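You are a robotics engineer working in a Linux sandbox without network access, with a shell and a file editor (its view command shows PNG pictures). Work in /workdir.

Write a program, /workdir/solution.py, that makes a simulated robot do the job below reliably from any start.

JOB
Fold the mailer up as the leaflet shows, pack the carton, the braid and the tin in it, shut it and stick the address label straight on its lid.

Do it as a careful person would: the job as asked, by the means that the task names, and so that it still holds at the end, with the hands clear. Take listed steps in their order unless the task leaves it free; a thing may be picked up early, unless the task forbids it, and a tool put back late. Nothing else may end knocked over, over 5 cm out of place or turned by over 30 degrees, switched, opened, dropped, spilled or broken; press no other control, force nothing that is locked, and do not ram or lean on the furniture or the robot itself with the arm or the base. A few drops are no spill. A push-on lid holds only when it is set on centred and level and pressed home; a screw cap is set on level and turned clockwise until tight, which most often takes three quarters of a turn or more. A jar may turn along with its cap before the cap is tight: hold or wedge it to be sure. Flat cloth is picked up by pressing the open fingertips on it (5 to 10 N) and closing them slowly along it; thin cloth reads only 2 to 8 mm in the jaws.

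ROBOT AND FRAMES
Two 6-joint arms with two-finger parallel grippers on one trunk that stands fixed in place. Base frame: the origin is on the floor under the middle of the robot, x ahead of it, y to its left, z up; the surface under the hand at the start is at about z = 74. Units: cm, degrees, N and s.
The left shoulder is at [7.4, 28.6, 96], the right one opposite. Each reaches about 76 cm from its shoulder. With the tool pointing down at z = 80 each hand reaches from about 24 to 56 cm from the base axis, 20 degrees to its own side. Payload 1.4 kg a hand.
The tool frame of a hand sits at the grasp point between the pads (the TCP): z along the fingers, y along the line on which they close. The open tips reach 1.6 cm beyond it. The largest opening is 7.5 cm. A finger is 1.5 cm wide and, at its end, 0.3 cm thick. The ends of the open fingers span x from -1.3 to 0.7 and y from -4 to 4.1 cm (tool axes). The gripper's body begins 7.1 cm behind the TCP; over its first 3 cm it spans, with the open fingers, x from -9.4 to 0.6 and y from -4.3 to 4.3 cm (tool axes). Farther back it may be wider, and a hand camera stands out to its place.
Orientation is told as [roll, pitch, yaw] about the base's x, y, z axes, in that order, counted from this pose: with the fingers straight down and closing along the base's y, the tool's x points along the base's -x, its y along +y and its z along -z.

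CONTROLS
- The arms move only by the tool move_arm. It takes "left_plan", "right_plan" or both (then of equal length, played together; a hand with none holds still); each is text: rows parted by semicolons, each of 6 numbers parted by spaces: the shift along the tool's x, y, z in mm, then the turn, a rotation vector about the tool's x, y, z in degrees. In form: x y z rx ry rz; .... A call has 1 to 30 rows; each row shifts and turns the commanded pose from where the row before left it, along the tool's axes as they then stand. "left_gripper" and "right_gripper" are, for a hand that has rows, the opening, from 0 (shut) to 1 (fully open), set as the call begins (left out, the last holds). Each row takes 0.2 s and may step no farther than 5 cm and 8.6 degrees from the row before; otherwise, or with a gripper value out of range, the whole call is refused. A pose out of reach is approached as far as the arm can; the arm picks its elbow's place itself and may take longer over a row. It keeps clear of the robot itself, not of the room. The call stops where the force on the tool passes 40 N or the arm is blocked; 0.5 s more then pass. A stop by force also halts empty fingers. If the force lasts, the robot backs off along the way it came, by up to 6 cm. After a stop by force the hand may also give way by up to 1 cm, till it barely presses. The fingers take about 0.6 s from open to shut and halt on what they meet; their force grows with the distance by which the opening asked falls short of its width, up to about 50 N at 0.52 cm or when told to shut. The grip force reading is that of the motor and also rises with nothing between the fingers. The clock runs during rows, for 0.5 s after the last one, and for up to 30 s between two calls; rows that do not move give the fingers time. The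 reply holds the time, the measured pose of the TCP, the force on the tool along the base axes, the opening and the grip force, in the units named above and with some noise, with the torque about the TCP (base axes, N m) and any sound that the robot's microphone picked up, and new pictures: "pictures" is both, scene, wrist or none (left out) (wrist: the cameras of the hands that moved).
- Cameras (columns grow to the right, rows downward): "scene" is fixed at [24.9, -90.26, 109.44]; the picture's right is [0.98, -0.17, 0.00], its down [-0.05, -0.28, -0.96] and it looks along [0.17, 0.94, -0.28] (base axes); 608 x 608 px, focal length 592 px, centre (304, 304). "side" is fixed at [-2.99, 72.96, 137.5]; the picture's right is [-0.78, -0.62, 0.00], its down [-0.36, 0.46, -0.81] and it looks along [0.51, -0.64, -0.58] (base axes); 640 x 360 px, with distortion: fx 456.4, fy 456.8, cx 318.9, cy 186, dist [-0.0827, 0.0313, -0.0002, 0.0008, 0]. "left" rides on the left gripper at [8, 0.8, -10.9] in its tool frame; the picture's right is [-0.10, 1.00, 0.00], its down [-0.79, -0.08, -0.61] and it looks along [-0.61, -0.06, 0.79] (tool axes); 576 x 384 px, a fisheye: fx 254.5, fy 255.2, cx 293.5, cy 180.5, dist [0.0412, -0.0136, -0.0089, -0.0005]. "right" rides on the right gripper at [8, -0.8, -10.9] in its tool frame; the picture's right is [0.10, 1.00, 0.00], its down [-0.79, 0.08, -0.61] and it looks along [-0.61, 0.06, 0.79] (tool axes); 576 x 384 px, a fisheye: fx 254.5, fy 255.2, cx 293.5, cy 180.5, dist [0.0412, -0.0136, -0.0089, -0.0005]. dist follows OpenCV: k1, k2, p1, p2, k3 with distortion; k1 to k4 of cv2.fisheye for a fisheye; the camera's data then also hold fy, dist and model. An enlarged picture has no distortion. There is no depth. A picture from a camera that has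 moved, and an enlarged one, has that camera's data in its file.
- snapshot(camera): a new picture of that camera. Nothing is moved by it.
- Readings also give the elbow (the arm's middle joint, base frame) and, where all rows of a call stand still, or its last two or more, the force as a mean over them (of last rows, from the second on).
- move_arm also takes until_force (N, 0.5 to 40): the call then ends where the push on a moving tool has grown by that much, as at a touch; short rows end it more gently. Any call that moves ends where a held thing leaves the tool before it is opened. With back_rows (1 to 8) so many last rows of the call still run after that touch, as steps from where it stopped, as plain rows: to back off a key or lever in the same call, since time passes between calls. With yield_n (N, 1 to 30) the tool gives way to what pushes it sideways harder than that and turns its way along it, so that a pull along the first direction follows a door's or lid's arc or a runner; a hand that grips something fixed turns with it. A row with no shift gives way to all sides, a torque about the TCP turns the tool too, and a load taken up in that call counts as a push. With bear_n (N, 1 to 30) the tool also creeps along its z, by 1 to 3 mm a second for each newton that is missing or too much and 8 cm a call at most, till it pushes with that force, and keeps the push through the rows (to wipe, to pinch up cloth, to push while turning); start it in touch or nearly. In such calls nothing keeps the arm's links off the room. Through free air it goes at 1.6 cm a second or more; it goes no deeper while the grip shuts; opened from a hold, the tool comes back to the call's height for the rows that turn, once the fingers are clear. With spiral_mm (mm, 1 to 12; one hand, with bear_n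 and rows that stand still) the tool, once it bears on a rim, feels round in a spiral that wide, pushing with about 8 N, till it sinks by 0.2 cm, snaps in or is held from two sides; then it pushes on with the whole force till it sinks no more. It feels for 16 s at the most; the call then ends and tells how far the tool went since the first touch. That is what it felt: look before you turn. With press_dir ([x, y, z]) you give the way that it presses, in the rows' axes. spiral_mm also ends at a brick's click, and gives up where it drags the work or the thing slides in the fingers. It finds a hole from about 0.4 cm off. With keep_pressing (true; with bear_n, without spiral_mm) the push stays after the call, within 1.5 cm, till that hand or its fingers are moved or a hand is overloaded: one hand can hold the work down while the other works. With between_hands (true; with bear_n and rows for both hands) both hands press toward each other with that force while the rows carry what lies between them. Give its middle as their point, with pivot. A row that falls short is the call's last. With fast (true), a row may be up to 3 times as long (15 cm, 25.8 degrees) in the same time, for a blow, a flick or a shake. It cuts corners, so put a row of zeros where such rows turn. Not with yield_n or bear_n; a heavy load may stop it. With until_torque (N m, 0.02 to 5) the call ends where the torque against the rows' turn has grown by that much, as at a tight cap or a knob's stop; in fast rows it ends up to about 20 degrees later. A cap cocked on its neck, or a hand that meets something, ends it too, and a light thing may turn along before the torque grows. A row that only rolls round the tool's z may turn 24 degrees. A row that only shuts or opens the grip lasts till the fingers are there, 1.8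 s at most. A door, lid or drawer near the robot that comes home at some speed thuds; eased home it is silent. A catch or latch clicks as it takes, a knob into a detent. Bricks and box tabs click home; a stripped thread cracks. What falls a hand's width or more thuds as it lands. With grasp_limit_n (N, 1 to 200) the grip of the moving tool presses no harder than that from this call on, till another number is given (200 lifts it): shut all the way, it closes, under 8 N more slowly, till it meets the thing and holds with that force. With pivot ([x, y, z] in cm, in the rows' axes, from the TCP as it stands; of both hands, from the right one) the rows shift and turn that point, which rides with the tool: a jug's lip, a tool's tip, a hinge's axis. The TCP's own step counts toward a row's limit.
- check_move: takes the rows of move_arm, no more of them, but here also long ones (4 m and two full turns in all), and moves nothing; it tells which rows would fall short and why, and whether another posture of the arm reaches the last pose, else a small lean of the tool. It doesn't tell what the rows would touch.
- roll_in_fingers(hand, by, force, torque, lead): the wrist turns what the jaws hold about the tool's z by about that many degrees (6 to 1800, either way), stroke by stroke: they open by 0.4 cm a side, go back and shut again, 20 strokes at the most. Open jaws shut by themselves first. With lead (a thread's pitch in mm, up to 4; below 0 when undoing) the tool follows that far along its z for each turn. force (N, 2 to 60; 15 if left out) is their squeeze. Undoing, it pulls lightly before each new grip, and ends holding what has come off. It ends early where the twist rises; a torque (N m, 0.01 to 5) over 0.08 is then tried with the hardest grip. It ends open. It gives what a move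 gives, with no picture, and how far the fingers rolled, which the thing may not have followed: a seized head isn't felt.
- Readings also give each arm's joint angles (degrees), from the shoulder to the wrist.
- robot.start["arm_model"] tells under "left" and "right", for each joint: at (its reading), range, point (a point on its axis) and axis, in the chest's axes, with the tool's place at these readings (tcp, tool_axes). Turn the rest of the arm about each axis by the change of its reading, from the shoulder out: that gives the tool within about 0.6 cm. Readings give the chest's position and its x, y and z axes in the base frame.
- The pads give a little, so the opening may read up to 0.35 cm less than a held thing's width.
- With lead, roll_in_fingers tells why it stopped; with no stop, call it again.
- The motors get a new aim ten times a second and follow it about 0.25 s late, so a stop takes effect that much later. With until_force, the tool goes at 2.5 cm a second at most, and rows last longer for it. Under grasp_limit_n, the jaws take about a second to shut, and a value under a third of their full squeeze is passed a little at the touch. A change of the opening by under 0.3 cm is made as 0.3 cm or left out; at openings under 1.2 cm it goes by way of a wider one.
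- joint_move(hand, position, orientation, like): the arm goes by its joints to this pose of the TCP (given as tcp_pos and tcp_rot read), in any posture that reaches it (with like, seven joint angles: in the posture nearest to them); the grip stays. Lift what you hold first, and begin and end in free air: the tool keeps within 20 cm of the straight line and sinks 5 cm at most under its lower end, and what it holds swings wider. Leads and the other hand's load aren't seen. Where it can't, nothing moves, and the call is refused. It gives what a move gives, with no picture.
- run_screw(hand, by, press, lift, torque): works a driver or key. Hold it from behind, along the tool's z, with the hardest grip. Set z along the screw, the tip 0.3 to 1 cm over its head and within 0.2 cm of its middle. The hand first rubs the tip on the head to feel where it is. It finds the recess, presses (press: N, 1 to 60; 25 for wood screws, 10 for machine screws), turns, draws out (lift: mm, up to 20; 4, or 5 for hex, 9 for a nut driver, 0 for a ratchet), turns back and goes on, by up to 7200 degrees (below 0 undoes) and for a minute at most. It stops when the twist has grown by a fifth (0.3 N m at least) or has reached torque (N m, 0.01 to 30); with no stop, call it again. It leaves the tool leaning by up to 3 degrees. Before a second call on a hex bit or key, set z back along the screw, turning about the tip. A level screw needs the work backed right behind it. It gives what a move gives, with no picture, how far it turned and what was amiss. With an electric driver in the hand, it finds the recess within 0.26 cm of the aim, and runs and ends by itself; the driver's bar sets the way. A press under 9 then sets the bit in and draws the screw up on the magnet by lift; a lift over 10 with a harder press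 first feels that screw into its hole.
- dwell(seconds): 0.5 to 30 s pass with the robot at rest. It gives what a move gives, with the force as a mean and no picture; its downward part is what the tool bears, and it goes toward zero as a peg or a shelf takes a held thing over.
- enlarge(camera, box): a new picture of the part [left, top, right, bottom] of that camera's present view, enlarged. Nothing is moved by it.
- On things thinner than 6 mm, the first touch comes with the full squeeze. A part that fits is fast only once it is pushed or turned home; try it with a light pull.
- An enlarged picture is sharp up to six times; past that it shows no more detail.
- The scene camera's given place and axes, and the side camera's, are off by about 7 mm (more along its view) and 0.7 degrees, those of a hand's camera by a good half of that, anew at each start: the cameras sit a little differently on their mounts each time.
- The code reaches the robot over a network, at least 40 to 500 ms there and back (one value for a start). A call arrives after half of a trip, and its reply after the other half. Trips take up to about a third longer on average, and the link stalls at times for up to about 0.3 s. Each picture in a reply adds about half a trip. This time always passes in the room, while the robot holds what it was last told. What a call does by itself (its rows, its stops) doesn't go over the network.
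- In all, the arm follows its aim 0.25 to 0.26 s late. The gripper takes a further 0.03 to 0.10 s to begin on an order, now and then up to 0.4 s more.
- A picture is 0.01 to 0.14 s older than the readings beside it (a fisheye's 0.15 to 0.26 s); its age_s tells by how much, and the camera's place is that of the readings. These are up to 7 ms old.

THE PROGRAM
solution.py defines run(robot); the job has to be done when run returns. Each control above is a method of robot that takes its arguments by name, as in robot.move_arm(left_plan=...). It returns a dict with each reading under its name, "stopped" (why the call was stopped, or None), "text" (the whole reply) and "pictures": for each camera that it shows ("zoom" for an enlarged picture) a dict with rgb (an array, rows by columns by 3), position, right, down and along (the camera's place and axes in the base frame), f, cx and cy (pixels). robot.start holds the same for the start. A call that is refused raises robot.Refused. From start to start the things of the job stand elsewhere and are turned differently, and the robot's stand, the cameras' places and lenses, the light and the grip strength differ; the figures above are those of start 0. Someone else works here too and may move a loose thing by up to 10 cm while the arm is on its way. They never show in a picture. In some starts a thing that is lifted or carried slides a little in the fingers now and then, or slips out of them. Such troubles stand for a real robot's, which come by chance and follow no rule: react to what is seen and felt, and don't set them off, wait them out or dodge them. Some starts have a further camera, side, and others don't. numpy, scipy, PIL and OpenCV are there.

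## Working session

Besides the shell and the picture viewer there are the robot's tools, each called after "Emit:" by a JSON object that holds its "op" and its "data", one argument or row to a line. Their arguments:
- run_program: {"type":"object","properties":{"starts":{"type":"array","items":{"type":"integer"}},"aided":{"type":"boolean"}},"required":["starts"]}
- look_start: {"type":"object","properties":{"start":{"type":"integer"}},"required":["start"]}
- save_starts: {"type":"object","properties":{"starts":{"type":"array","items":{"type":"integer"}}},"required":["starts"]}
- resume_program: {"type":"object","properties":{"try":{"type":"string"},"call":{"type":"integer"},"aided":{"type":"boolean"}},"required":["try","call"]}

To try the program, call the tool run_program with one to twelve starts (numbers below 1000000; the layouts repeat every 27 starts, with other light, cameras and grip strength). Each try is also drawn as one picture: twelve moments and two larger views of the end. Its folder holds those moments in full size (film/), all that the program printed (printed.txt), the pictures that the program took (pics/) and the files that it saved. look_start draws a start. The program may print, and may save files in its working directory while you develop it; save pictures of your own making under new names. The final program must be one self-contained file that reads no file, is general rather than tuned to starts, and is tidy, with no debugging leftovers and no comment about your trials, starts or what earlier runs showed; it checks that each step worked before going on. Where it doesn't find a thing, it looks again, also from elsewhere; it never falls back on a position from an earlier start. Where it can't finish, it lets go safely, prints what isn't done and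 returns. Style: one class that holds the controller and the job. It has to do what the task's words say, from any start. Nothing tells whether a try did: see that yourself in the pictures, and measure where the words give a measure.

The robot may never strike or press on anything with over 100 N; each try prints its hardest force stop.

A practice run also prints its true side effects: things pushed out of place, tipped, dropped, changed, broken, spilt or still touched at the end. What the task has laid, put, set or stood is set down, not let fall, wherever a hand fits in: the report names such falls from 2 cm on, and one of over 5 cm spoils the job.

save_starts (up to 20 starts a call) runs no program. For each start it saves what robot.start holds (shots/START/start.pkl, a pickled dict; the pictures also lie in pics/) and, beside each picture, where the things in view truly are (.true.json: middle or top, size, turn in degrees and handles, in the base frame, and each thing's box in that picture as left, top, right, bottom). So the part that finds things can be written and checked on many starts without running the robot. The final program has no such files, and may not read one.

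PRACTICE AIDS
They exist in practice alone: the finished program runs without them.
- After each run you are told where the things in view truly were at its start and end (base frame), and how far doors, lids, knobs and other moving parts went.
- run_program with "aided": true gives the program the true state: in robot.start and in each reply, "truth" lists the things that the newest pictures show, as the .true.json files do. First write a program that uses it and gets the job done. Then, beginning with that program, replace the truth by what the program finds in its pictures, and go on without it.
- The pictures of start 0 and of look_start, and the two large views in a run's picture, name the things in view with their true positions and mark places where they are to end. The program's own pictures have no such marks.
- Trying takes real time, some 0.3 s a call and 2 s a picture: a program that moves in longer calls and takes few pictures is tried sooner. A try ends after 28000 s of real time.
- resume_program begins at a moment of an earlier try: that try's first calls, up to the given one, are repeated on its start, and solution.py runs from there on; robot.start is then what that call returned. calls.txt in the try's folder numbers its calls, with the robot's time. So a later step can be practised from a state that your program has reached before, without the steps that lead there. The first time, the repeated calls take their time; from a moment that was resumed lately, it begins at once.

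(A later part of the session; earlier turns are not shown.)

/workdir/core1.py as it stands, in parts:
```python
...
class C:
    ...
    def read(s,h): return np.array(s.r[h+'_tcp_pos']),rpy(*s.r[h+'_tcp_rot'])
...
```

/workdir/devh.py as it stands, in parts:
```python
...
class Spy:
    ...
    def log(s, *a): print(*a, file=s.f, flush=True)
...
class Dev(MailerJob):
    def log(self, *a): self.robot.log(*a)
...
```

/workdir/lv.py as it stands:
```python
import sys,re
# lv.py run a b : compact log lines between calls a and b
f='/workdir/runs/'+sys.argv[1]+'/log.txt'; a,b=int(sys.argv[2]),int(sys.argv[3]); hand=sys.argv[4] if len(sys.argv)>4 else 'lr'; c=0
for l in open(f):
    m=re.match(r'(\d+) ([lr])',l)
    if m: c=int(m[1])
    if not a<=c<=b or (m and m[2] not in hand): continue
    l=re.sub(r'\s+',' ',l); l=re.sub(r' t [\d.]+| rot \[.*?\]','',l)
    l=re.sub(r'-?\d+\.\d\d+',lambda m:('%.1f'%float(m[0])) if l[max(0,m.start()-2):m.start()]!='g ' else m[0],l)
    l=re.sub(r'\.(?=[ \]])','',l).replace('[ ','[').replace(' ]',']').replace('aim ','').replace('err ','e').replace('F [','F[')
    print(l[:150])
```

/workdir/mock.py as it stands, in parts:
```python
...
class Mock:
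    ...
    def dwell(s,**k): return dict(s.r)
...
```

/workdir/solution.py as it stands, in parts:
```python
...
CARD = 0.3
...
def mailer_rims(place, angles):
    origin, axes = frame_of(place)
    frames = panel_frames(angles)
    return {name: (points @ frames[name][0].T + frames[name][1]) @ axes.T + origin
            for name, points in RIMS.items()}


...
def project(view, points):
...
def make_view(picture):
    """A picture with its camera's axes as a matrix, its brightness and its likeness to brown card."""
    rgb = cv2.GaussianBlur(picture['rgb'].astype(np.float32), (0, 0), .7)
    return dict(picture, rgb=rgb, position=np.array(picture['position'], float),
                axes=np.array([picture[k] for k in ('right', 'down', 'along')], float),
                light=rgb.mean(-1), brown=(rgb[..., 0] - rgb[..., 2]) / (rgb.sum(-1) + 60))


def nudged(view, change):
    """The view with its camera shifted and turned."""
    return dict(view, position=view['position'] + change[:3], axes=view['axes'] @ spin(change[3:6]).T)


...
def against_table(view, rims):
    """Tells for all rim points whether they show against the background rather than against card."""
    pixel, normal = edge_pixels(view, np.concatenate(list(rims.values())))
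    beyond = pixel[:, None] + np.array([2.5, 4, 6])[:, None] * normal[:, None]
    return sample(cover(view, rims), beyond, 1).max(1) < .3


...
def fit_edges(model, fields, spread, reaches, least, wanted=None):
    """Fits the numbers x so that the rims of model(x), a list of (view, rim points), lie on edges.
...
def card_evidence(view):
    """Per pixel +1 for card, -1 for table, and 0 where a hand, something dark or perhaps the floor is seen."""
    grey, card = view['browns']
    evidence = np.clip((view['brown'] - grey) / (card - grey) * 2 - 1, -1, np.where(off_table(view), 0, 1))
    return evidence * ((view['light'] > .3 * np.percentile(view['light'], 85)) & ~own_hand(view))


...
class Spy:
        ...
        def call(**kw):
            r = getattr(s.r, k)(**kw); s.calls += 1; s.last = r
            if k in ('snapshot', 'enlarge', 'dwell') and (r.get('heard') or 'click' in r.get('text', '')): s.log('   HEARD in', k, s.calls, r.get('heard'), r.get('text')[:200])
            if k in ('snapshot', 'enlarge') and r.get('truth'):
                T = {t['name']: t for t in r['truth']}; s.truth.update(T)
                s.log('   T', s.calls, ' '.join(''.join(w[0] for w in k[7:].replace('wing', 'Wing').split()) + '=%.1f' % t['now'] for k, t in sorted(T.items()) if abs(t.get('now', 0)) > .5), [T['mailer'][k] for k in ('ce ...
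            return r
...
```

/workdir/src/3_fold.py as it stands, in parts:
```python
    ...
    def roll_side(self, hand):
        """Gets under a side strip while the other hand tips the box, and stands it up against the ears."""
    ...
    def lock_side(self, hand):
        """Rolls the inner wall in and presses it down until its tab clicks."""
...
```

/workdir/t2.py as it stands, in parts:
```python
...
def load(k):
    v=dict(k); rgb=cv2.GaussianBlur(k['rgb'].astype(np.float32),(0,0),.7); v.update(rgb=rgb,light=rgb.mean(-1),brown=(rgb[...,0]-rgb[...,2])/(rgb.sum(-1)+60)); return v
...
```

```bash
cd /workdir
python3 lv.py 090_start555 119 215 | cut -c1-175
```

```text
122 l [-13 -0 15] e[0.2 -0.1 0.0] F[-2 -4 -1] g 3.02 0.0 
122 r [13 0 15] e[-0.0 -0.0 -0.0] F[2 -4 -1] g 4.81 0.0 
123 l [-9 9.5 4.3] e[0.1 0.0 0.3] F[-0 1 1] g 3.02 0.1 
124 l [-9 10 1.4] e[0.1 0 0.2] F[-1 -3 0] g 3.02 0.1 
125 l [-9 10 1.4] e[0.2 0.1 0.2] F[-2 -6 1] g 0.21 52.1 
126 l [-9 8.4 4.0] e[0.3 0.0 0.0] F[2 2 6] g 0.21 52.1 
 T 127 bw=32.2 lbe=89.5 lfe=95.7 rbe=91.2 rfe=95.5 [[40.8, 3.9, 74.1], -89.0, 0] 
128 r [9 7.0 6.5] e[-0.1 0.1 0.1] F[4 -8 -0] g 2.96 0.0 
129 r [9 7.5 3.5] e[-0.0 0.1 0.3] F[1 -2 2] g 2.96 0.1 
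130 r [9 7.5 3.5] e[-0.1 0.1 0.3] F[-1 -0 2] g 0.21 51.9 
131 l [-9 3.4 8.9] e[0.1 -0.1 -0.1] F[2 3 -2] g 3.0 0.0 
132 r [9 5.0 4.3] e[-0.1 0.3 0.4] F[0 -5 15] g 0.21 51.7 
 T 133 bw=61.6 lbe=89.5 lfe=95.7 rbe=90.3 rfe=95.5 [[40.8, 3.9, 74.2], -89.0, 0] 
134 l [-9 3.2 6.6] e[-0.1 -0.2 -0.0] F[-0 -3 1] g 3.0 0.1 
135 l [-9 4.7 4.0] e[-0.1 -0.2 0.0] F[-1 -3 3] g 3.0 0.0 
136 l [-9 4.7 4.0] e[0.1 0.0 0.1] F[-1 -3 2] g 0.21 52.0 
137 r [9 0.1 9.2] e[-0.2 0.1 -0.1] F[-2 3 -2] g 3.0 0.1 
138 l [-9 3.6 3.7] e[0.1 -0.1 0.1] F[1 -1 8] g 0.21 51.6 
 T 139 bw=78.6 lbe=89.8 lfe=95.7 rbe=90.3 rfe=95.5 [[40.8, 3.9, 74.1], -89.0, 0] 
140 l [-9 3.6 3.7] e[0.1 -0.2 -0.1] F[-0 -4 11] g 0.21 51.5 
141 r [14 -3 16] e[-0.0 -0.0 -0] F[1 -2 -2] g 3.0 0.0 
 T 142 bw=79.1 fw=86.7 lbe=89.4 lfe=95.7 [[40.8, 3.9, 74.2], -89.0, 0] 
== loc 0 [39.1 4.3 -89.0] {'lid': -11} 
== agree 0.9 
== job.roll_side('right') from call 143 real 518 
144 r [26 0.4 8] e[0.1 0.0 -0.1] F[-1 -0 2] g 0.0 38.7 
144 l [-9.4 3.4 3.7] e[0.1 0.1 0.1] F[-1 -3 7] g 0.21 51.9 
145 r [22.4 0.4 2.6] e[0.3 0.2 -0.2] F[3 0 1] g 0.0 39.1 
146 r [21.9 0.4 3.1] e[0.3 0.2 -0.3] F[3 1 -3] g 0.0 38.7 
146 l [-8.9 3.4 3.7] e[-0.5 -0.1 -0.2] F[1 0 12] g 0.21 52.5 
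147 r [18.5 0.4 9.2] e[0.0 0.0 -0.1] F[0 -2 -1] g 0.0 39.1 
 T 148 bw=79.8 fw=86.7 lbe=91.7 lfe=95.6 riw=10.9 row=32.0 rwt=11.8 [[41.4, 4.9, 74.2], -89.0, 0] 
149 r [19.6 0.4 8.1] e[-0.1 0.1 0.1] F[1 -4 0] g 5.43 0.0 
150 r [12.1 0.4 8.9] e[0.1 0.1 0.1] F[3 -3 1] g 5.43 0.2 
151 r [8.9 0.4 8.6] e[0.4 0.3 0.1] F[6 -4 2] g 5.42 0.1 
151 l [-8.9 3.4 3.7] e[-0.2 0.1 -0.1] F[-4 -1 13] g 0.21 52.1 
 T 152 lbe=93.2 lfe=95.6 rbe=93.4 rfe=102.2 riw=11.5 row=90.9 rwt=29.7 [[41.1, 4.9, 74.1], -90.0, 0] 
== loc 0 [39.1 5.6 -90.3] {'lid': -9} 
== job.lock_side('right') from call 153 real 562 
154 r [7.9 0.4 8.0] e[0.1 0.5 0.3] F[4 -2 2] g 5.43 0.1 
154 l [-7.6 3.2 3.7] e[-0.3 -0.0 -0.2] F[-2 -0 9] g 0.21 51.5 
155 r [7.2 0.4 6.9] e[-0.1 0.5 0.3] F[4 -3 3] g 5.43 0.0 
155 l [-7.6 3.2 3.7] e[-0.4 -0.1 -0.2] F[-1 1 11] g 0.21 51.7 
156 r [7 0.4 1.6] e[-0.1 0.3 0.2] F[-1 -1 2] g 5.51 1.3 
 T 157 bw=80.1 fw=84.8 lbe=92.8 lfe=95.6 rbe=89.2 rfe=91.2 riw=66.8 row=88.8 rwt=78.2 [[41.1, 5.0, 74.1], -91.0, 0] 
158 r [8.1 0.4 1.5] e[0 0.3 0.1] F[-1 1 -0] g 2.81 0.0 
159 r [8.8 0.4 1.5] e[0.1 0.2 0.1] F[3 -3 1] g 0.86 32.7 
 T 160 bw=80.2 lbe=93.3 lfe=95.6 rbe=89.6 rfe=89.5 riw=110.7 row=90.0 rwt=69.3 [[41.1, 5.1, 74.2], -91.0, 0] 
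161 r [9.2 1.8 2.6] e[-0.3 -0.0 -0.1] F[-3 2 -2] g 1.98 0.9 
162 r [9.2 1.8 2.2] e[-0.5 0.0 0.2] F[-1 1 2] g 1.98 0.5 
163 r [9.2 1.8 1.9] e[-0.5 0.1 0.3] F[3 -5 9] g 1.98 1.1 
164 r [9.2 1.8 2.2] e[-0.4 -0.0 -0.1] F[0 -4 19] g 1.96 0.3 
== press r 18 up 0.6 felt 19 in 3 
165 r [9.2 1.8 2.2] e[-0.4 -0.0 -0.1] F[3 -4 20] g 1.75 14.4 
166 r [9.2 1.8 2.3] e[-0.4 -0.0 -0.2] F[-2 -0 16] g 2.01 0.2 
167 r [9.2 1.8 2.2] e[-0.4 -0.0 -0.1] F[2 -1 22] g 1.73 21.5 
168 r [9.2 1.8 2.3] e[-0.2 -0.0 -0.2] F[1 -2 20] g 1.99 0.6 
169 r [9.2 1.8 2.2] e[-0.2 -0.1 -0.1] F[3 -0 24] g 0.97 26.3 
170 r [9.2 1.8 2.3] e[-0.3 0.0 -0.2] F[2 -3 19] g 1.99 1.2 
171 r [9.2 1.8 2.2] e[-0.2 -0.1 -0.1] F[5 -5 24] g 0.89 30.0 
172 r [9.2 1.8 2.3] e[-0.3 0.1 -0.1] F[1 -2 16] g 2.01 1.1 
173 r [9.2 1.8 2.3] e[-0.5 0.2 0.2] F[2 -2 2] g 1.99 0.7 
174 r [9.2 0.3 10.8] e[0.0 0.1 -0.2] F[-1 2 -2] g 2.98 0.0 
175 r [8.8 -0 8.8] e[-0.0 0.2 0.3] F[-2 1 1] g 0.0 33.8 
176 r [8.8 -0 7.9] e[0.0 0.2 0.2] F[-0 0 2] g 0.0 33.7 
177 r [8.8 -0 7.6] e[0.0 0.2 0.3] F[1 1 2] g 0.0 33.7 
178 r [8.8 -0 7.3] e[-0.0 0.1 0.4] F[4 -5 7] g 0.0 33.7 
179 r [8.8 -0 7.5] e[-0.1 -0.1 -0.3] F[0 -2 25] g 0.0 34.0 
== press r 22 up -0.1 felt 25 in 4 
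180 r [13 -1.5 13] e[-0.0 -0 -0] F[-4 3 -1] g 0.0 34.4 
181 r [19.6 0.4 6.3] e[0.0 0.2 0.3] F[1 -2 4] g 7.5 0.0 
182 r [7.0 0.4 6.5] e[0.3 0.2 0.1] F[3 -2 2] g 7.5 0.1 
182 l [-7.6 3.2 3.7] e[-0.2 -0 -0.1] F[-4 1 11] g 0.21 52.4 
183 r [7.3 0.4 7.0] e[0.3 -0.0 -0.3] F[1 0 -3] g 5.38 0.2 
184 r [7.2 0.4 6.9] e[0.1 0.0 0.0] F[4 -4 1] g 5.38 0.4 
184 l [-7.6 3.2 3.7] e[-0.4 -0.1 -0.3] F[-0 -0 10] g 0.21 51.7 
185 r [7 0.4 1.6] e[-0.1 0.3 0.3] F[1 0 4] g 5.38 0.4 
 T 186 bw=80.7 fw=84.6 lbe=94.7 lfe=95.6 rbe=88.9 rfe=89.4 riw=86.5 row=87.7 rwt=57.2 [[40.8, 5.2, 74.1], -93.0, 0] 
187 r [8.1 0.4 1.5] e[-0.0 0.2 0.1] F[-0 -0 -1] g 2.81 0.8 
188 r [8.8 0.4 1.5] e[0.0 0.2 0.1] F[1 -0 0] g 0.89 28.2 
 T 189 bw=80.7 lbe=94.9 lfe=95.6 rbe=89.9 rfe=89.9 riw=111.4 row=90.3 rwt=68.6 [[40.8, 5.2, 74.1], -93.0, 0] 
190 r [9.2 1.8 2.6] e[-0.3 -0.0 -0.1] F[-3 3 -2] g 1.99 0.1 
191 r [9.2 1.8 2.2] e[-0.3 0.1 0.2] F[-1 -1 3] g 1.99 0.3 
192 r [9.2 1.8 1.9] e[-0.4 0.1 0.4] F[2 -3 8] g 1.99 0.5 
193 r [9.2 1.8 2.2] e[-0.3 -0.0 -0.1] F[2 -3 19] g 2.03 1.6 
== press r 18 up 0.5 felt 19 in 3 
194 r [9.2 1.8 2.2] e[-0.5 -0.0 -0.0] F[4 -3 21] g 1.65 13.9 
195 r [9.2 1.8 2.3] e[-0.5 0.0 -0.1] F[-1 -2 18] g 2.03 0.0 
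196 r [9.2 1.8 2.2] e[-0.5 0.0 -0.1] F[2 -2 23] g 1.73 20.6 
197 r [9.2 1.8 2.3] e[-0.3 0.1 -0.1] F[0 -1 18] g 1.98 1.3 
198 r [9.2 1.8 2.2] e[-0.2 0.0 -0.1] F[3 -3 20] g 0.93 30.8 
199 r [9.2 1.8 2.3] e[-0.4 0.1 -0.1] F[0 -0 16] g 2.03 1.0 
200 r [9.2 1.8 2.2] e[-0.5 -0.1 -0.1] F[4 -3 22] g 1.43 26.5 
201 r [9.2 1.8 2.3] e[-0.2 0.1 -0.1] F[3 -3 17] g 2.01 0.7 
202 r [9.2 1.8 2.3] e[-0.2 0.2 0.2] F[1 -1 2] g 1.99 0.1 
203 r [9.2 0.3 10.8] e[0.0 0.1 -0.0] F[-3 4 -3] g 3.0 0.0 
204 r [8.8 -0 8.8] e[0.1 0.2 0.3] F[1 -1 1] g 0.0 24.7 
205 r [8.8 -0 7.9] e[0.1 0.2 0.1] F[3 -2 1] g 0.0 24.4 
206 r [8.8 -0 7.6] e[0.0 0.2 0.2] F[-1 1 3] g 0.0 24.3 
207 r [8.8 -0 7.3] e[0.0 0.2 0.4] F[4 -3 4] g 0.0 24.5 
208 r [8.8 -0 7.0] e[0.1 0.2 0.7] F[-2 0 10] g 0.0 25.0 
209 r [8.8 -0 7.3] e[-0.0 -0.0 -0.2] F[-4 -2 26] g 0.0 24.6 
210 r [8.8 -0 7.5] e[-0.1 -0.0 -0.3] F[-2 -3 23] g 0.0 24.6 
== press r 22 up -0.1 felt 23 in 6 
211 r [13 -1.5 13] e[0.0 0.1 -0.0] F[1 0 -1] g 0.0 24.3 
212 r [19.6 0.4 6.3] e[0.1 0.2 0.2] F[1 -1 2] g 7.5 0.1 
213 r [7.0 0.4 6.5] e[0.2 0.2 0.0] F[3 -3 2] g 7.5 0.1 
213 l [-7.6 3.2 3.7] e[-0.3 -0.0 -0.2] F[-7 -4 18] g 0.21 51.9 
214 r [7.3 0.4 7.0] e[0.2 -0.0 -0.3] F[1 -1 -2] g 5.55 0.9 
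215 r [7.2 0.4 6.9] e[0.2 0.1 0.0] F[5 -4 1] g 5.55 0.3 
215 l [-7.6 3.2 3.7] e[-0.5 -0.1 -0.3] F[-1 -1 15] g 0.21 52.0 
```

```bash
cd /workdir; python3 lv.py 090_start541 243 266 | cut -c1-200;  python3 lv.py 090_start547 250 258 | cut -c1-200
```

```text
244 r [34.6 18.7 8.1] e[-0.4 -0.2 0.1] F[-0 3 1] g 6.6 0.1 
 T 245 lbe=89.5 lfe=89.5 liw=92.2 low=89.6 lwt=87.2 [[41.2, -0.5, 74.1], -92.0, 0] 
== good carton [59.4 -34.5 -175] 0.5 0.9 
246 r [34.6 18.6 4.3] e[-0.3 -0.0 0] F[-1 6 -1] g 6.6 0.1 
 T 247 lbe=89.5 lfe=89.5 liw=92.2 low=89.6 lwt=87.2 [[41.2, -0.5, 74.1], -92.0, 0] 
== good carton [59.2 -34.6 -175.9] 0.4 0.8 
248 r [34.7 18.4 1.1] e[-0.2 -0.0 0.2] F[-0 -1 0] g 6.6 0.1 
249 r [34.7 18.4 1.1] e[-0.2 -0.1 0.0] F[-0 -1 0] g 4.73 7.9 
250 r [34.7 18.4 10.1] e[-0.2 0.0 -2.0] F[1 -1 0] g 2.82 0.0 stopped in row 6 (right hand): the held thing left the tool; 
== trouble 
251 r [34.5 18.4 10.7] e[0.0 -0.0 0.1] F[1 -8 0] g 0.0 30.0 
252 r [10 -7 13] e[0.0 -0.1 -0.2] F[-3 4 0] g 0.0 29.3 
253 r [0 -2 13] e[-0.1 -0.0 0.2] F[7 -5 -2] g 7.48 0.0 
 T 254 bw=89.6 fw=89.4 lwt=87.2 rfe=89.5 riw=89.9 rlW=1.1 rwt=89.6 [[40.9, 0.1, 74.1], -93.0, 0] 
== inside carton [-12.0 3.2] -94.5 0.0 
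255 r [15 -6 16] e[-0.2 0.1 -0.1] F[-3 4 0] g 7.48 0.0 
256 r [36.0 5.2 19] e[0.1 0.1 0.2] F[-1 -8 -2] g 7.48 0.0 
 T 257 lbe=89.5 lfe=89.5 liw=92.3 low=89.6 lwt=87.2 rlW=1.1 [[40.9, 0.1, 74.1], -93.0, 0] 
== good carton [59.2 -34.5 -177.5] 0.4 0.8 
258 r [34.6 18.4 8.1] e[-0.0 -0.1 0.1] F[1 -2 1] g 6.48 0.0 
 T 259 lbe=89.5 lfe=89.5 liw=92.3 low=89.6 lwt=87.2 rlW=1.1 [[40.9, 0.1, 74.1], -93.0, 0] 
== good carton [59.1 -34.5 -176.4] 0.3 0.9 
260 r [34.6 18.3 4.2] e[0.1 -0.1 0.2] F[-0 4 0] g 6.48 0.1 
 T 261 lbe=89.5 lfe=89.5 liw=92.3 low=89.6 lwt=87.2 rlW=1.1 [[40.9, 0.1, 74.1], -93.0, 0] 
== good carton [59.0 -34.4 -177.9] 0.5 0.8 
262 r [34.6 18.2 1.2] e[0.0 0.0 0.2] F[-1 -2 1] g 6.48 0.1 
263 r [34.6 18.2 1.2] e[0.1 -0.0 0.2] F[0 3 1] g 4.76 4.2 
264 r [34.6 18.2 10.2] e[-0.1 0.1 -0.7] F[-0 3 1] g 3.52 0.1 stopped in row 6 (right hand): the held thing left the tool; 
== trouble 
265 r [34.5 18.3 10.7] e[0.0 -0.0 -0.1] F[-1 3 0] g 2.02 0.0 
266 r [10 -7 13] e[-0.1 0.1 -0.0] F[-3 3 0] g 0.0 5.8 
250 r [26.3 -8.2 0.8] e[0.2 0.1 0.1] F[1 -1 1] g 6.5 0.1 
251 r [26.3 -8.2 0.8] e[0.1 0.1 -0.0] F[-1 -1 0] g 4.79 10.6 
252 r [26.3 -8.2 9.8] e[0.0 0.1 -0.2] F[1 3 -1] g 4.79 10.3 
253 r [22 -0.2 10.7] e[0.1 -0.2 -0.1] F[3 -1 -2] g 4.79 10.5 
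 T 254 lfe=89.5 lwt=87.0 rbe=89.5 rfe=89.5 riw=92.2 row=89.6 rwt=87.3 [[43.3, -5.4, 74.1], -91.0, 0] 
 T 255 lfe=89.5 lwt=87.0 rbe=89.5 rfe=89.5 riw=92.2 row=89.6 rwt=87.3 [[43.3, -5.4, 74.1], -91.0, 0] 
== loc 0 [43.5 -5.3 -90.8] {} 
== agree 0.9 
256 r [3.1 -0.1 9.2] e[0.1 0.1 0.1] F[-2 1 1] g 2.93 0.0 stopped in row 9 (right hand): the held thing left the tool; 
== trouble 
257 r [3.2 -0.0 10.7] e[-0.0 -0 -0.2] F[-1 1 -2] g 1.41 0.0 
258 r [10 -7 13] e[-0 0.1 0.1] F[-2 3 -2] g 0.0 5.8 
```

```bash
cd /workdir; python3 - <<'E'
import glob,re
for f in sorted(glob.glob('runs/0[789]*/log.txt')):
    L=open(f).read().split('\n')
    i=[k for k,l in enumerate(L) if l.startswith("== job.roll_side('right')")]
    if not i: continue
    i=i[0]; T=[l for l in L[max(0,i-12):i] if l.startswith('   T')]; loc=[l for l in L[max(0,i-4):i] if l.startswith('== loc')]
    if not T or not loc: continue
    bw=[re.search(r'bw=(\S+)',t)[1] for t in T if 'bw=' in t]
    lid=re.search(r' l=(\S+)',T[-1])
    j=[k for k,l in enumerate(L) if l.startswith("== job.change_hands")]
    n=sum(l.startswith('== press r 18') for l in L[i:j[0]]) if j else -1
    print(f[5:-8],bw[-1:],lid and lid[1],loc[-1].split('{')[1],'attempts',n)
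E
```

```text
072_start8 ['89.0'] None 'front': 70, 'lid': 4} attempts -1
073_start3 ['87.7'] None 'lid': 2} attempts -1
073_start8 ['88.2'] None 'lid': 3} attempts -1
076_start113 [] None 'lid': 22} attempts -1
076_start27 ['11.1'] None 'lid': 0} attempts -1
076_start85 [] None 'lid': 25} attempts -1
077_start113 ['86.4'] None 'lid': 0} attempts -1
077_start27 ['83.7'] None 'lid': -5} attempts -1
077_start85 ['87.6'] None 'lid': 1} attempts -1
081_start37 ['85.3'] None 'lid': -2} attempts -1
081_start55 ['87.0'] None 'lid': 1} attempts -1
090_start541 ['85.4'] None 'lid': -2} attempts -1
090_start542 ['86.6'] None 'lid': 0} attempts -1
090_start546 ['89.0'] None 'lid': 4} attempts -1
090_start547 ['86.6'] None 'lid': 0} attempts -1
090_start555 ['79.1'] None 'lid': -11} attempts -1
090_start564 ['87.6'] None 'lid': 2} attempts -1
090_start565 ['86.7'] None 'lid': 0} attempts -1
090_start566 ['86.1'] None 'lid': 0} attempts -1
```

```bash
cd /workdir; python3 - <<'E'
import glob,re
for f in sorted(glob.glob('runs/0[789]*/log.txt')):
    L=open(f).read().split('\n')
    def at(s):
        i=[k for k,l in enumerate(L) if l.startswith('== ') and s in l and 'from call' in l]; return i[0] if i else None
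    i,j,k,m=at("roll_side('right')"),at('change_hands'),at("lock_side('left')"),at('set_box_aside')
    if not i or not j: continue
    loc=[l for l in L[max(0,i-4):i] if l.startswith('== loc')]
    if not loc: continue
    n=sum(l.startswith('== press r 18') for l in L[i:j]); n2=sum(l.startswith('== press l 18') for l in L[k:m]) if k and m else -1
    def cl(a,b):
        out=[];c=0
        for l in L[a:b]:
            if l.startswith('== press') and ' 18 ' in l: c=0; out.append('|')
            if l.startswith('== press') and ' 22 ' in l: out.append('P')
            mm=re.search(r' g (\S+) (\S+)',l)
            if mm and out and out[-1]!='P' and float(mm[2])>9 and float(mm[1])<2 and float(mm[1])>.3 and l.split()[1]==L[a].split("'")[1][0]: out.append(mm[1])
            if 'click' in l: out.append('C')
        return ' '.join(out)
    print(f[5:-8],loc[-1].split('{')[1][6:-1],'R',cl(i,j),'  L',cl(k,m) if k and m else '')
E
```

```text
073_start3  2 R C   L C
073_start8  3 R C 0.91 |   L | P P C
077_start113  0 R | 0.92 C P   L | 1.03 C P
077_start85  1 R | 0.87 | C   L | C P
081_start37  -2 R | 0.92 C P   L | 0.98 C P
081_start55  1 R | 0.95 C P   L | C P
084_start101  4 R | 0.92 C P   L C | P
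084_start130  4 R C | P   L 
084_start158  0 R | 0.9 C P   L | 0.9 C P
084_start27  -2 R | 1.66 1.6 P | 0.9 C P   L | 1.07 1.01 P | 1.64 1.51 P | 1.51 1.51 1.49 1.41 P | 0.92 C P
084_start37  3 R | 1.0 1.0 0.9 C P   L | 0.88 0.88 C P
084_start68  1 R | 1.73 1.71 1.69 1.6 P | 1.67 1.67 1.67 1.6 P | 1.58 1.57 1.57 1.49 P | 0.92 C P   L 
087_start130  4 R | 1.02 0.9 C P   L | 0.9 C P
087_start141  5 R | 0.91 C P   L | 0.99 0.87 C P
087_start169  -1 R | 0.97 C P   L | 0.89 C P
087_start198  -2 R | 0.9 0.87 0.87 C P   L | 1.74 1.71 1.27 0.87 P | 0.87 C P
087_start227  -1 R | 0.88 C P   L | 0.88 C P
087_start255  4 R | 0.98 0.9 0.86 C P   L | 0.91 C P
087_start283  3 R | 0.97 0.88 C P   L | 0.88 C
087_start95  -3 R | 0.92 C P   L | 1.12 0.88 0.88 C P
089_start304  1 R | 0.9 C P   L | 0.9 0.9 0.86 0.9 C P
089_start333  -1 R | 1.67 1.56 0.88 0.88 P | 0.88 0.88 0.88 0.88 P | 0.88 C P   L | 1.67 1.6 0.99 0.88 C P
089_start366  1 R | 0.88 0.88 0.88 0.88 P | 1.52 1.56 0.92 C P   L | 0.88 0.88 C P
089_start394  0 R | 1.46 1.41 0.9 C P   L C | P
089_start422  5 R | 0.87 C P   L | 0.9 0.87 0.87 0.87 P | 0.9 C P
089_start450  1 R | 0.9 C P   L | 0.9 0.9 0.86 0.86 P | 0.9 C P
089_start478  -3 R | 1.02 0.9 0.9 0.9 P | 0.9 0.9 C P   L | 1.47 1.44 1.23 0.87 C P
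089_start507  2 R | 0.9 C P   L | P C P
090_start541  -2 R | 1.19 C P   L | 1.01 0.9 0.86 0.88 C P
090_start542  0 R C | P   L | 0.9 0.85 0.89 C P
090_start546  4 R | P C P   L | 0.9 0.87 0.87 C P
090_start547  0 R | 0.87 C P   L | 0.91 C P
090_start555  -11 R | 1.75 1.73 0.97 0.89 P | 1.65 1.73 0.93 1.43 P | 1.6 1.67 1.08 1.54 P | 1.73 1.65 0.95 0.93 C P   L | 1.03 0.89 C P
090_start564  2 R | 1.76 1.7 1.44 0.96 C P   L | 0.9 C P
090_start565  0 R | 0.91 C P   L C | P
090_start566  0 R | 1.0 0.88 C P   L | 0.92 C P
```

```bash
cd /workdir; export OMP_NUM_THREADS=1 OPENBLAS_NUM_THREADS=1; python3 - <<'E'
import glob,re
R=[]
for f in sorted(glob.glob('runs/0[89]*/log.txt')):
    st=''
    for n,l in enumerate(open(f)):
        if 'from call' in l: st=l.split()[1]+'@'+l.split()[4]
        if l.startswith('== agree'): R.append((float(l.split()[2]),f[5:-8],st,n))
R.sort(); print(len(R)); 
for r in R[:22]: print(r)
E
cat kv.py; grep -n "== " runs/089_start450/log.txt | sed -n 14,40p | cut -c1-120
```

```text
616
(0.0, '081_start37', 'shut_lid@371', 535)
(0.48, '081_start37', 'shut_lid@371', 537)
(0.63, '089_start450', "job.crease_back_ear('left')@61", 117)
(0.63, '089_start450', "job.crease_back_ear('left')@61", 119)
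(0.63, '089_start450', "job.crease_back_ear('left')@61", 121)
(0.63, '089_start450', "job.crease_back_ear('left')@61", 123)
(0.73, '081_start37', "job.crease_back_ear('left')@47", 110)
(0.75, '081_start55', 'shut_lid@311', 469)
(0.78, '084_start37', "job.crease_back_ear('left')@47", 88)
(0.78, '084_start37', "job.crease_back_ear('left')@47", 90)
(0.79, '081_start37', 'stand_front_wall@63', 161)
(0.8, '081_start37', "job.crease_back_ear('left')@47", 112)
(0.8, '081_start55', 'shut_lid@311', 484)
(0.8, '087_start141', 'change_hands@170', 222)
(0.81, '081_start37', "job.crease_back_ear('left')@47", 114)
(0.81, '081_start55', 'shut_lid@311', 498)
(0.81, '087_start255', 'change_hands@173', 226)
(0.81, '090_start542', 'change_hands@189', 305)
(0.83, '085_start68', 'look@422', 123)
(0.84, '081_start37', 'change_hands@207', 315)
(0.84, '090_start555', 'stand_front_wall@70', 159)
(0.85, '087_start283', "job.crease_back_ear('right')@45", 94)
import sys,pickle,cv2,numpy as np
# kv.py run call call ... : kept views -> v/m.png
K={v['call']:v for v in pickle.load(open('runs/'+sys.argv[1]+'/kept.pkl','rb'))}
if len(sys.argv)==2: print(list(K)); sys.exit()
ims=[]
for c in sys.argv[2:]:
    i=cv2.resize((255*(K[int(c)]['rgb'][...,::-1]/255.)**.8).astype(np.uint8),(384,256),interpolation=cv2.INTER_AREA); cv2.putText(i,c,(3,14),0,.45,(0,255,255)); ims.append(i)
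while len(ims)%3: ims.append(ims[0]*0)
cv2.imwrite('v/m.png',np.vstack([np.hstack(ims[k:k+3]) for k in range(0,len(ims),3)]))
95:== agree 0.87
96:== loc 0 [ 38.19  11.35 -89.02] {'right back ear': 86}
97:== agree 0.87
98:== job.crease_back_ear('left') from call 61 real 154
104:== press r 21 up 0.12 felt 22 in 4
117:== loc 0 [ 38.34  11.28 -88.54] {'left back ear': 71}
118:== agree 0.63
119:== loc 0 [ 38.34  11.28 -88.54] {'left back ear': 71}
120:== agree 0.63
121:== loc 0 [ 38.34  11.28 -88.54] {'left back ear': 71}
122:== agree 0.63
123:== loc 0 [ 38.34  11.28 -88.54] {'left back ear': 71}
124:== agree 0.63
125:== stand_front_wall from call 79 real 204
131:== press l 21 up -0.22 felt 21 in 2
145:== press l 21 up -0.35 felt 23 in 2
151:== loc 0 [ 38.05  11.16 -88.13] {'front': 88}
152:== agree 0.87
153:== loc 0 [ 38.05  11.16 -88.12] {'front': 88}
154:== agree 0.87
157:== job.crease_front_ear('left') from call 104 real 316
169:== loc 0 [ 38.12  11.1  -88.8 ] {'front': 86, 'left front ear': 93}
170:== agree 0.91
171:== job.crease_front_ear('right') from call 117 real 369
183:== loc 0 [ 38.13  11.26 -88.52] {'front': 87, 'right front ear': 88}
184:== agree 0.95
185:== raise_back_wall from call 130 real 422
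```

```bash
cd /workdir; export OMP_NUM_THREADS=1 OPENBLAS_NUM_THREADS=1; cat > ov.py <<'E'
import sys,pickle
exec(open('solution.py').read())
# ov.py run call... : kept views with the believed outline and card evidence -> v/m.png
K={v['call']:v for v in pickle.load(open('runs/'+sys.argv[1]+'/kept.pkl','rb'))}
if len(sys.argv)==2: print(list(K)); sys.exit()
rows=[]
for c in sys.argv[2:]:
    k=K[int(c)]; v=dict(make_view(dict(k,right=k['axes'][0],down=k['axes'][1],along=k['axes'][2]))); 
    nxt=[x for x in K.values() if x['call']>k['call']+1]; ang=nxt[0]['angles'] if nxt else k['angles']
    im=(255*(k['rgb'][...,::-1]/255.)**.8).astype(np.uint8).copy(); e=card_evidence(v)
    for p in mailer_rims(k['place'],{n:ang[n] for n in ang if n in k['angles'] or 'back ear' in n}).values(): cv2.polylines(im,[np.int32(project(v,p[:,0]))],True,(0,255,0),1)
    rows.append(np.hstack([im,np.dstack([np.uint8(127+127*e)]*3)]))
im=np.vstack(rows); cv2.imwrite('v/m.png',cv2.resize(im,None,fx=.75,fy=.75,interpolation=cv2.INTER_AREA))
E
python3 ov.py 089_start450; python3 ov.py 089_start450 77 78
```

```text
[59, 60, 77, 78, 100, 101, 115, 116, 128, 129, 151, 161, 194, 196, 206, 264, 265, 268, 270, 272, 277, 278, 285, 288, 290, 292, 297, 298, 305, 308, 310, 312, 317, 318, 325, 328, 329, 353, 368, 369, 373, 375, 382, 384, 391, 394, 415]
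```

View /workdir/v/m.png

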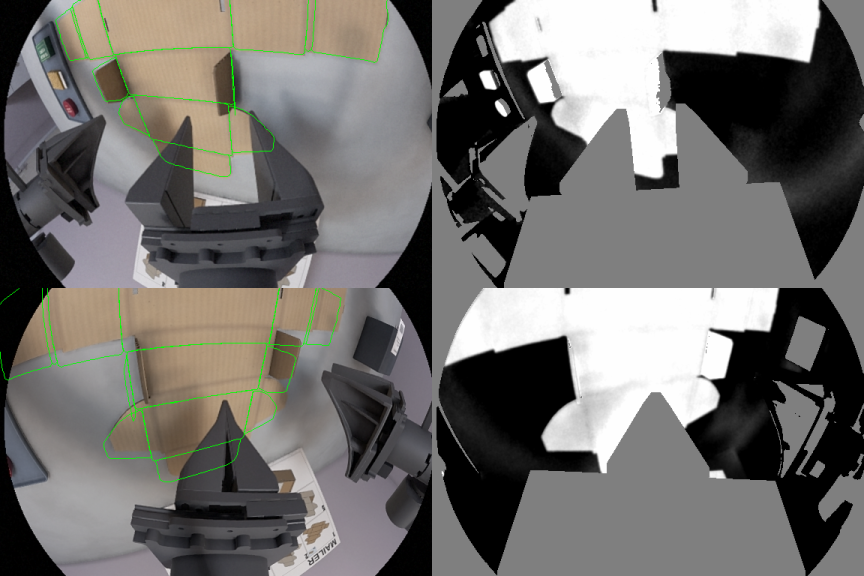

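```bash
cd /workdir; export OMP_NUM_THREADS=1 OPENBLAS_NUM_THREADS=1; cat > t2.py <<'E'
import sys,pickle,glob
exec(open('solution.py').read())
for run in sys.argv[1:]:
    K=pickle.load(open('runs/'+run+'/kept.pkl','rb'))
    for k in K[:6]:
        v=dict(make_view(dict(k,right=k['axes'][0],down=k['axes'][1],along=k['axes'][2])))
        nxt=[x for x in K if x['call']>k['call']+1][0]; ang={n:(92 if 'ear' in n else nxt['angles'][n]) for n in nxt['angles'] if n in k['angles'] or ('back ear' in n and (n[0]=='r' or k['call']>K[1]['call'])) or (n=='front' and k['call']>K[3]['call'])}
        rims=mailer_rims(nxt['place'],ang); P=np.concatenate(list(rims.values()))+Z*CARD/2
        ch,kn,seen=fit_edges(lambda x:[(nudged(v,x),P)],[v['brown']],[1]*3+[3.5]*3,(30,30,20,12,8,4,3),.05,lambda x:against_table(nudged(v,x),rims))
        print(run,k['call'],k['hand'][0],ch,seen.sum(),k['joints'].round(),k.get('age_s'),(k['tool'][0]).round(1))
E
python3 t2.py 089_start450 084_start37 090_start565; python3 lv.py 089_start450 72 78
```

```text
089_start450 59 l [ 0.05  0.61  0.13 -0.1   0.66 -0.54] 176 [13. 43. 80. 48. 63. 10.] 0.226 [45.9 14.7 84.2]
089_start450 60 r [ 0.04  0.07  0.11  0.08 -0.05 -1.12] 222 [26. 56. 56. 58. 72. 28.] 0.194 [47.1  0.7 84.2]
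089_start450 77 l [ 0.15  0.06  0.13 -0.19  0.51 -0.05] 218 [ 4. 38. 86. 45. 68.  1.] 0.253 [46.  22.5 84. ]
089_start450 78 r [ 2.23 -0.89 -0.29  0.21  0.45 -1.53] 198 [32. 72. 23. 73. 67. 35.] 0.22 [45.6  8.5 85.1]
089_start450 100 l [ 0.1  -0.17  0.07  0.28  0.2   0.08] 223 [16. 33. 94. 45. 73. 12.] 0.239 [40.8 15.7 84.3]
089_start450 101 r [ 0.17 -0.01  0.11 -0.44  0.19  0.36] 197 [ 52.  18. 110.  26.  78. -39.] 0.207 [29.7  4.9 88. ]
084_start37 45 l [ 0.03  0.32  0.   -0.07  0.15  0.07] 179 [11. 44. 77. 50. 64. 14.] 0.162 [46.1 13.2 84.4]
084_start37 46 r [-0.07 -0.21  0.19  0.01 -0.05 -0.22] 227 [28. 53. 60. 49. 73. 31.] 0.229 [46.9 -1.  84. ]
084_start37 61 l [ 0.06  0.05  0.17 -0.05  0.26  0.05] 222 [ 2. 39. 86. 46. 69.  6.] 0.156 [46.3 21.3 84.1]
084_start37 62 r [-0.4  -0.58  0.15 -0.02  0.54 -0.84] 202 [34. 68. 32. 61. 68. 37.] 0.233 [46.   6.9 84.6]
084_start37 84 l [ 0.08 -0.18  0.08  0.26  0.2   0.09] 250 [15. 34. 93. 47. 74. 17.] 0.172 [40.7 14.3 84.4]
084_start37 85 r [ 0.09 -0.05 -0.08 -0.42 -0.06  0.21] 202 [ 54.  15. 113.  18.  79. -35.] 0.239 [29.9  3.3 88. ]
090_start565 45 l [-0.1   0.39 -0.03  0.13  0.24  0.38] 168 [ 8. 47. 75. 58. 66. 14.] 0.195 [46.9 15.6 84.3]
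090_start565 46 r [-0.08 -0.05  0.17  0.06 -0.15 -0.27] 227 [31. 58. 51. 55. 75. 29.] 0.159 [47.8  1.6 84.3]
090_start565 61 l [ 0.01  0.09  0.15 -0.03  0.24 -0.12] 214 [-1. 41. 82. 54. 70.  6.] 0.192 [47.2 23.6 84.1]
090_start565 62 r [ 0.09 -0.31 -0.03  0.1  -0.14 -0.66] 201 [38. 65. 40. 52. 75. 38.] 0.156 [47.2  9.2 84.1]
090_start565 94 l [ 0.14 -0.01 -0.05  0.18  0.28  0.07] 220 [11. 36. 91. 53. 75. 16.] 0.206 [41.8 16.8 84.4]
090_start565 95 r [ 0.11 -0.01  0.17 -0.48  0.13  0.01] 170 [ 57.  21. 105.  22.  82. -38.] 0.18 [30.7  6.3 88. ]
72 l [-12.5 8.2 2.2] e[0.0 0.1 0.1] F[1 1 2] g 4.54 0.1 
72 r [2.5 7.5 0.4] e[0.1 -0.1 -0.7] F[3 -1 21] g 0.0 44.3 
73 l [-3.7 8.2 2] e[-0.2 -0.0 -0.1] F[-0 -0 7] g 4.51 0.0 
75 l [-10.6 8.2 8.7] e[0.1 -0.0 -0.2] F[-2 0 -2] g 4.54 0.0 
76 r [2.5 7.5 9.4] e[-0.2 -0.2 0.2] F[3 -6 1] g 0.0 44.5 
== loc 0 [38.3 11.3 -88.5] {'left back ear': 71} 
== agree 0.6 
== loc 0 [38.3 11.3 -88.5] {'left back ear': 71} 
== agree 0.6 
== loc 0 [38.3 11.3 -88.5] {'left back ear': 71} 
== agree 0.6 
== loc 0 [38.3 11.3 -88.5] {'left back ear': 71} 
== agree 0.6 
== stand_front_wall from call 79 real 204 
```

```bash
cd /workdir; export OMP_NUM_THREADS=1 OPENBLAS_NUM_THREADS=1; cat > t3.py <<'E'
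import sys,pickle,glob,json
exec(open('solution.py').read())
K={v['call']:v for v in pickle.load(open('runs/089_start450/kept.pkl','rb'))}
for c in (60,78):
    k=K[c]; print((k['position']-k['tool'][0])@k['tool'][1], k['position'], k['tool'][0], k['torques'])
print(sorted(glob.glob('runs/089_start450/pics/*.json'))[44:52])
E
python3 t3.py; sed -n 74,80p runs/089_start450/calls.txt | cut -c1-200; grep -n "== cal" runs/089_start450/log.txt | tail -1 | cut -c1-400
```

```text
[  8.01  -1.18 -11.03] [38.31 -4.24 93.45] [47.13  0.66 84.21] [ 0.   11.81  5.18  0.28  0.23 -0.11]
[  7.98  -1.12 -11.05] [37.63  2.73 94.56] [45.57  8.51 85.05] [ 0.   12.85  5.21  0.31  0.28 -0.13]
['runs/089_start450/pics/204_right.json', 'runs/089_start450/pics/230_left.json', 'runs/089_start450/pics/232_left.json', 'runs/089_start450/pics/239_left.json', 'runs/089_start450/pics/243_left.json', 'runs/089_start450/pics/248_left.json', 'runs/089_start450/pics/251_left.json', 'runs/089_start450/pics/280_left.json']
74 114.1 s snapshot
75 116.4 s move_arm
76 118.6 s move_arm
77 118.7 s snapshot
78 118.9 s snapshot
79 121.0 s dwell
80 123.7 s move_arm
76:== cal 8 1.46 [-2.43  0.18 -1.01  3.01  1.85  4.08 -0.12  0.03 -0.02 -0.22  0.43  0.02  0.05  0.18  0.42  0.45] [ 3.63 -0.51 -1.05 -4.49  2.29  2.37  0.04 -0.39 -0.14 -0.43 -0.2   0.02  0.07  0.17  0.44  0.48] [ 44.05  13.6  -64.58  38.8   12.36 -82.68  38.27  11.76 -86.73  38.51  11.41 -88.25  38.58  11.48 -88.32]
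```

```bash
cd /workdir; cat > solution.py <<'E'
import numpy as np, cv2
def run(robot):
    P=[]
    for k in range(5):
        p=robot.snapshot(camera='right')['pictures']['right']; P.append(p)
        if k>=2: r=robot.dwell(seconds=1); print(r['t'],r['right_tcp_pos'],r['right_tcp_rot'],r['right_joint angles'])
    g=[np.float32(p['rgb'].mean(-1))[20:180,100:400] for p in P]
    print(robot.start['t'],robot.start['right_tcp_pos'],robot.start['right_tcp_rot'],robot.start['right_joint angles'])
    for p,a in zip(P,g): print(p['age_s'],np.round(p['position'],2),np.round(cv2.phaseCorrelate(a,g[-1])[0],1))
E
```

```text
(no output)
```

Emit:
{"op": "resume_program", "data": {
  "try": "089_start450",
  "call": 76
}}

```text
start 450: the program ran to its end; ended at 124 s after 8 calls; force stops 0; side effects: none; picture: runs/091_start450/film.png
truly, at the start (base frame, cm): mailer middle [44.4, 11.9, 74.1], turned -68.0 degrees; carton middle [37.1, -23.8, 75.2], turned -89.0 degrees; mailer inside top [44.8, 12.0, 74.3], turned -68.0 degrees; braid middle [45.3, -24.1, 75.2], turned -96.0 degrees; tin middle [53.6, -24.4, 75.2], turned -84.0 degrees; address label middle [40.7, 51.5, 81.5], turned -99.0 degrees; mailer left front ear middle [32.1, 19.0, 74.1], turned to -0.0 degrees (shut 90.0, open 0.0); mailer front wall middle [36.3, 8.5, 74.1], turned to 0.0 degrees (shut 90.0, open 0.0); mailer left outer wall middle [39.5, 23.9, 74.1], turned to -0.0 degrees (shut 90.0, open 0.0); mailer left wall top middle [38.0, 27.6, 74.1], turned to 0.0 degrees (shut 90.0, open 0.0); mailer left inner wall middle [36.5, 31.2, 74.1], turned to 0.0 degrees (shut 90.0, open 0.0); mailer left back ear middle [48.1, 25.6, 74.1], turned to 0.0 degrees (shut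 90.0, open 0.0); mailer right front ear middle [40.7, -1.9, 74.1], turned to -0.0 degrees (shut 90.0, open 0.0); mailer back wall middle [52.6, 15.2, 74.1], turned to -0.0 degrees (shut 90.0, open 0.0); mailer right outer wall middle [49.3, -0.2, 74.1], turned to -0.0 degrees (shut 90.0, open 0.0); order tray middle [45.3, -24.1, 74.6], turned -92.0 degrees
truly, at the end (base frame, cm): mailer middle [38.6, 9.7, 74.2], turned -92.0 degrees; carton middle [37.1, -23.8, 75.2], turned -89.0 degrees; mailer inside top [39.0, 9.7, 74.3], turned -92.0 degrees; braid middle [45.3, -24.1, 75.2], turned -96.0 degrees; tin middle [53.6, -24.4, 75.2], turned -84.0 degrees; address label middle [40.7, 51.5, 81.5], turned -99.0 degrees; mailer left back ear middle [47.5, 18.5, 76.4], turned to 90.9 degrees (shut 90.0, open 0.0); mailer right back ear middle [47.0, 0.5, 76.4], turned to 90.8 degrees (shut 90.0, open 0.0); mailer back wall middle [47.4, 9.5, 74.1], turned to -0.0 degrees (shut 90.0, open 0.0); mailer left outer wall middle [38.9, 22.7, 74.2], turned to 0.0 degrees (shut 90.0, open 0.0); mailer left lid wing middle [56.2, 20.2, 74.2], turned to 0.1 degrees (shut 90.0, open 0.0); mailer left wall top middle [39.0, 26.7, 74.2], turned to 0.0 degrees (shut 90.0, open 0.0); mailer lid middle [56.0, 9.3, 74.2], turned to 0.0 degrees (shut 90.0, open 0.0); mailer right lid wing middle [55.6, -1.6, 74.2], turned to 0.1 degrees (shut 90.0, open 0.0); mailer left inner wall middle [39.1, 30.6, 74.2], turned to -0.0 degrees (shut 90.0, open 0.0); mailer right outer wall middle [38.2, -3.3, 74.2], turned to 0.0 degrees (shut 90.0, open 0.0)
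truly, parts that move: mailer left front ear turns from 90 (shut) to 0 (open) degrees: -0 at the start, -0 to 0.1 on the way, 0.1 at the end; mailer front wall turns from 90 (shut) to 0 (open) degrees: 0 at the start, 0 to 0 on the way, 0 at the end; mailer left outer wall turns from 90 (shut) to 0 (open) degrees: -0 at the start, -0 to -0 on the way, 0 at the end; mailer left wall top turns from 90 (shut) to 0 (open) degrees: 0 at the start, 0 to 0 on the way, 0 at the end; mailer left inner wall turns from 90 (shut) to 0 (open) degrees: 0 at the start, 0 to 0 on the way, -0 at the end; mailer left back ear turns from 90 (shut) to 0 (open) degrees: 0 at the start, 0 to 172 on the way, 90.9 at the end; mailer right front ear turns from 90 (shut) to 0 (open) degrees: -0 at the start, -0 to -0 on the way, 0 at the end; mailer back wall turns from 90 (shut) to 0 (open) degrees: -0 at the start, -0 to -0 on the way, -0 at the end
120.9 [46.15, 5.36, 85.5] [24.9, 3.6, -0.3] [31.9, 72.5, 0.0, 23.0, 73.5, 67.3, 35.3]
122.7 [46.15, 5.35, 85.5] [24.9, 3.6, -0.3] [31.9, 72.5, 0.0, 22.9, 73.5, 67.3, 35.3]
124.4 [46.16, 5.35, 85.5] [24.9, 3.6, -0.3] [31.9, 72.6, 0.0, 22.9, 73.5, 67.3, 35.3]
118.6 [46.11, 5.36, 85.45] [24.8, 3.6, -0.3] [32.0, 72.6, 0.0, 23.0, 73.4, 67.3, 35.3]
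0.193 [38.75  0.14 95.55] [ 0.3 -0.2]
0.22 [38.75  0.14 95.55] [ 0.  -0.2]
0.204 [38.75  0.14 95.56] [ 0.  -0.2]
0.194 [38.76  0.14 95.55] [ 0.  -0.1]
0.196 [38.76  0.14 95.55] [0. 0.]
```

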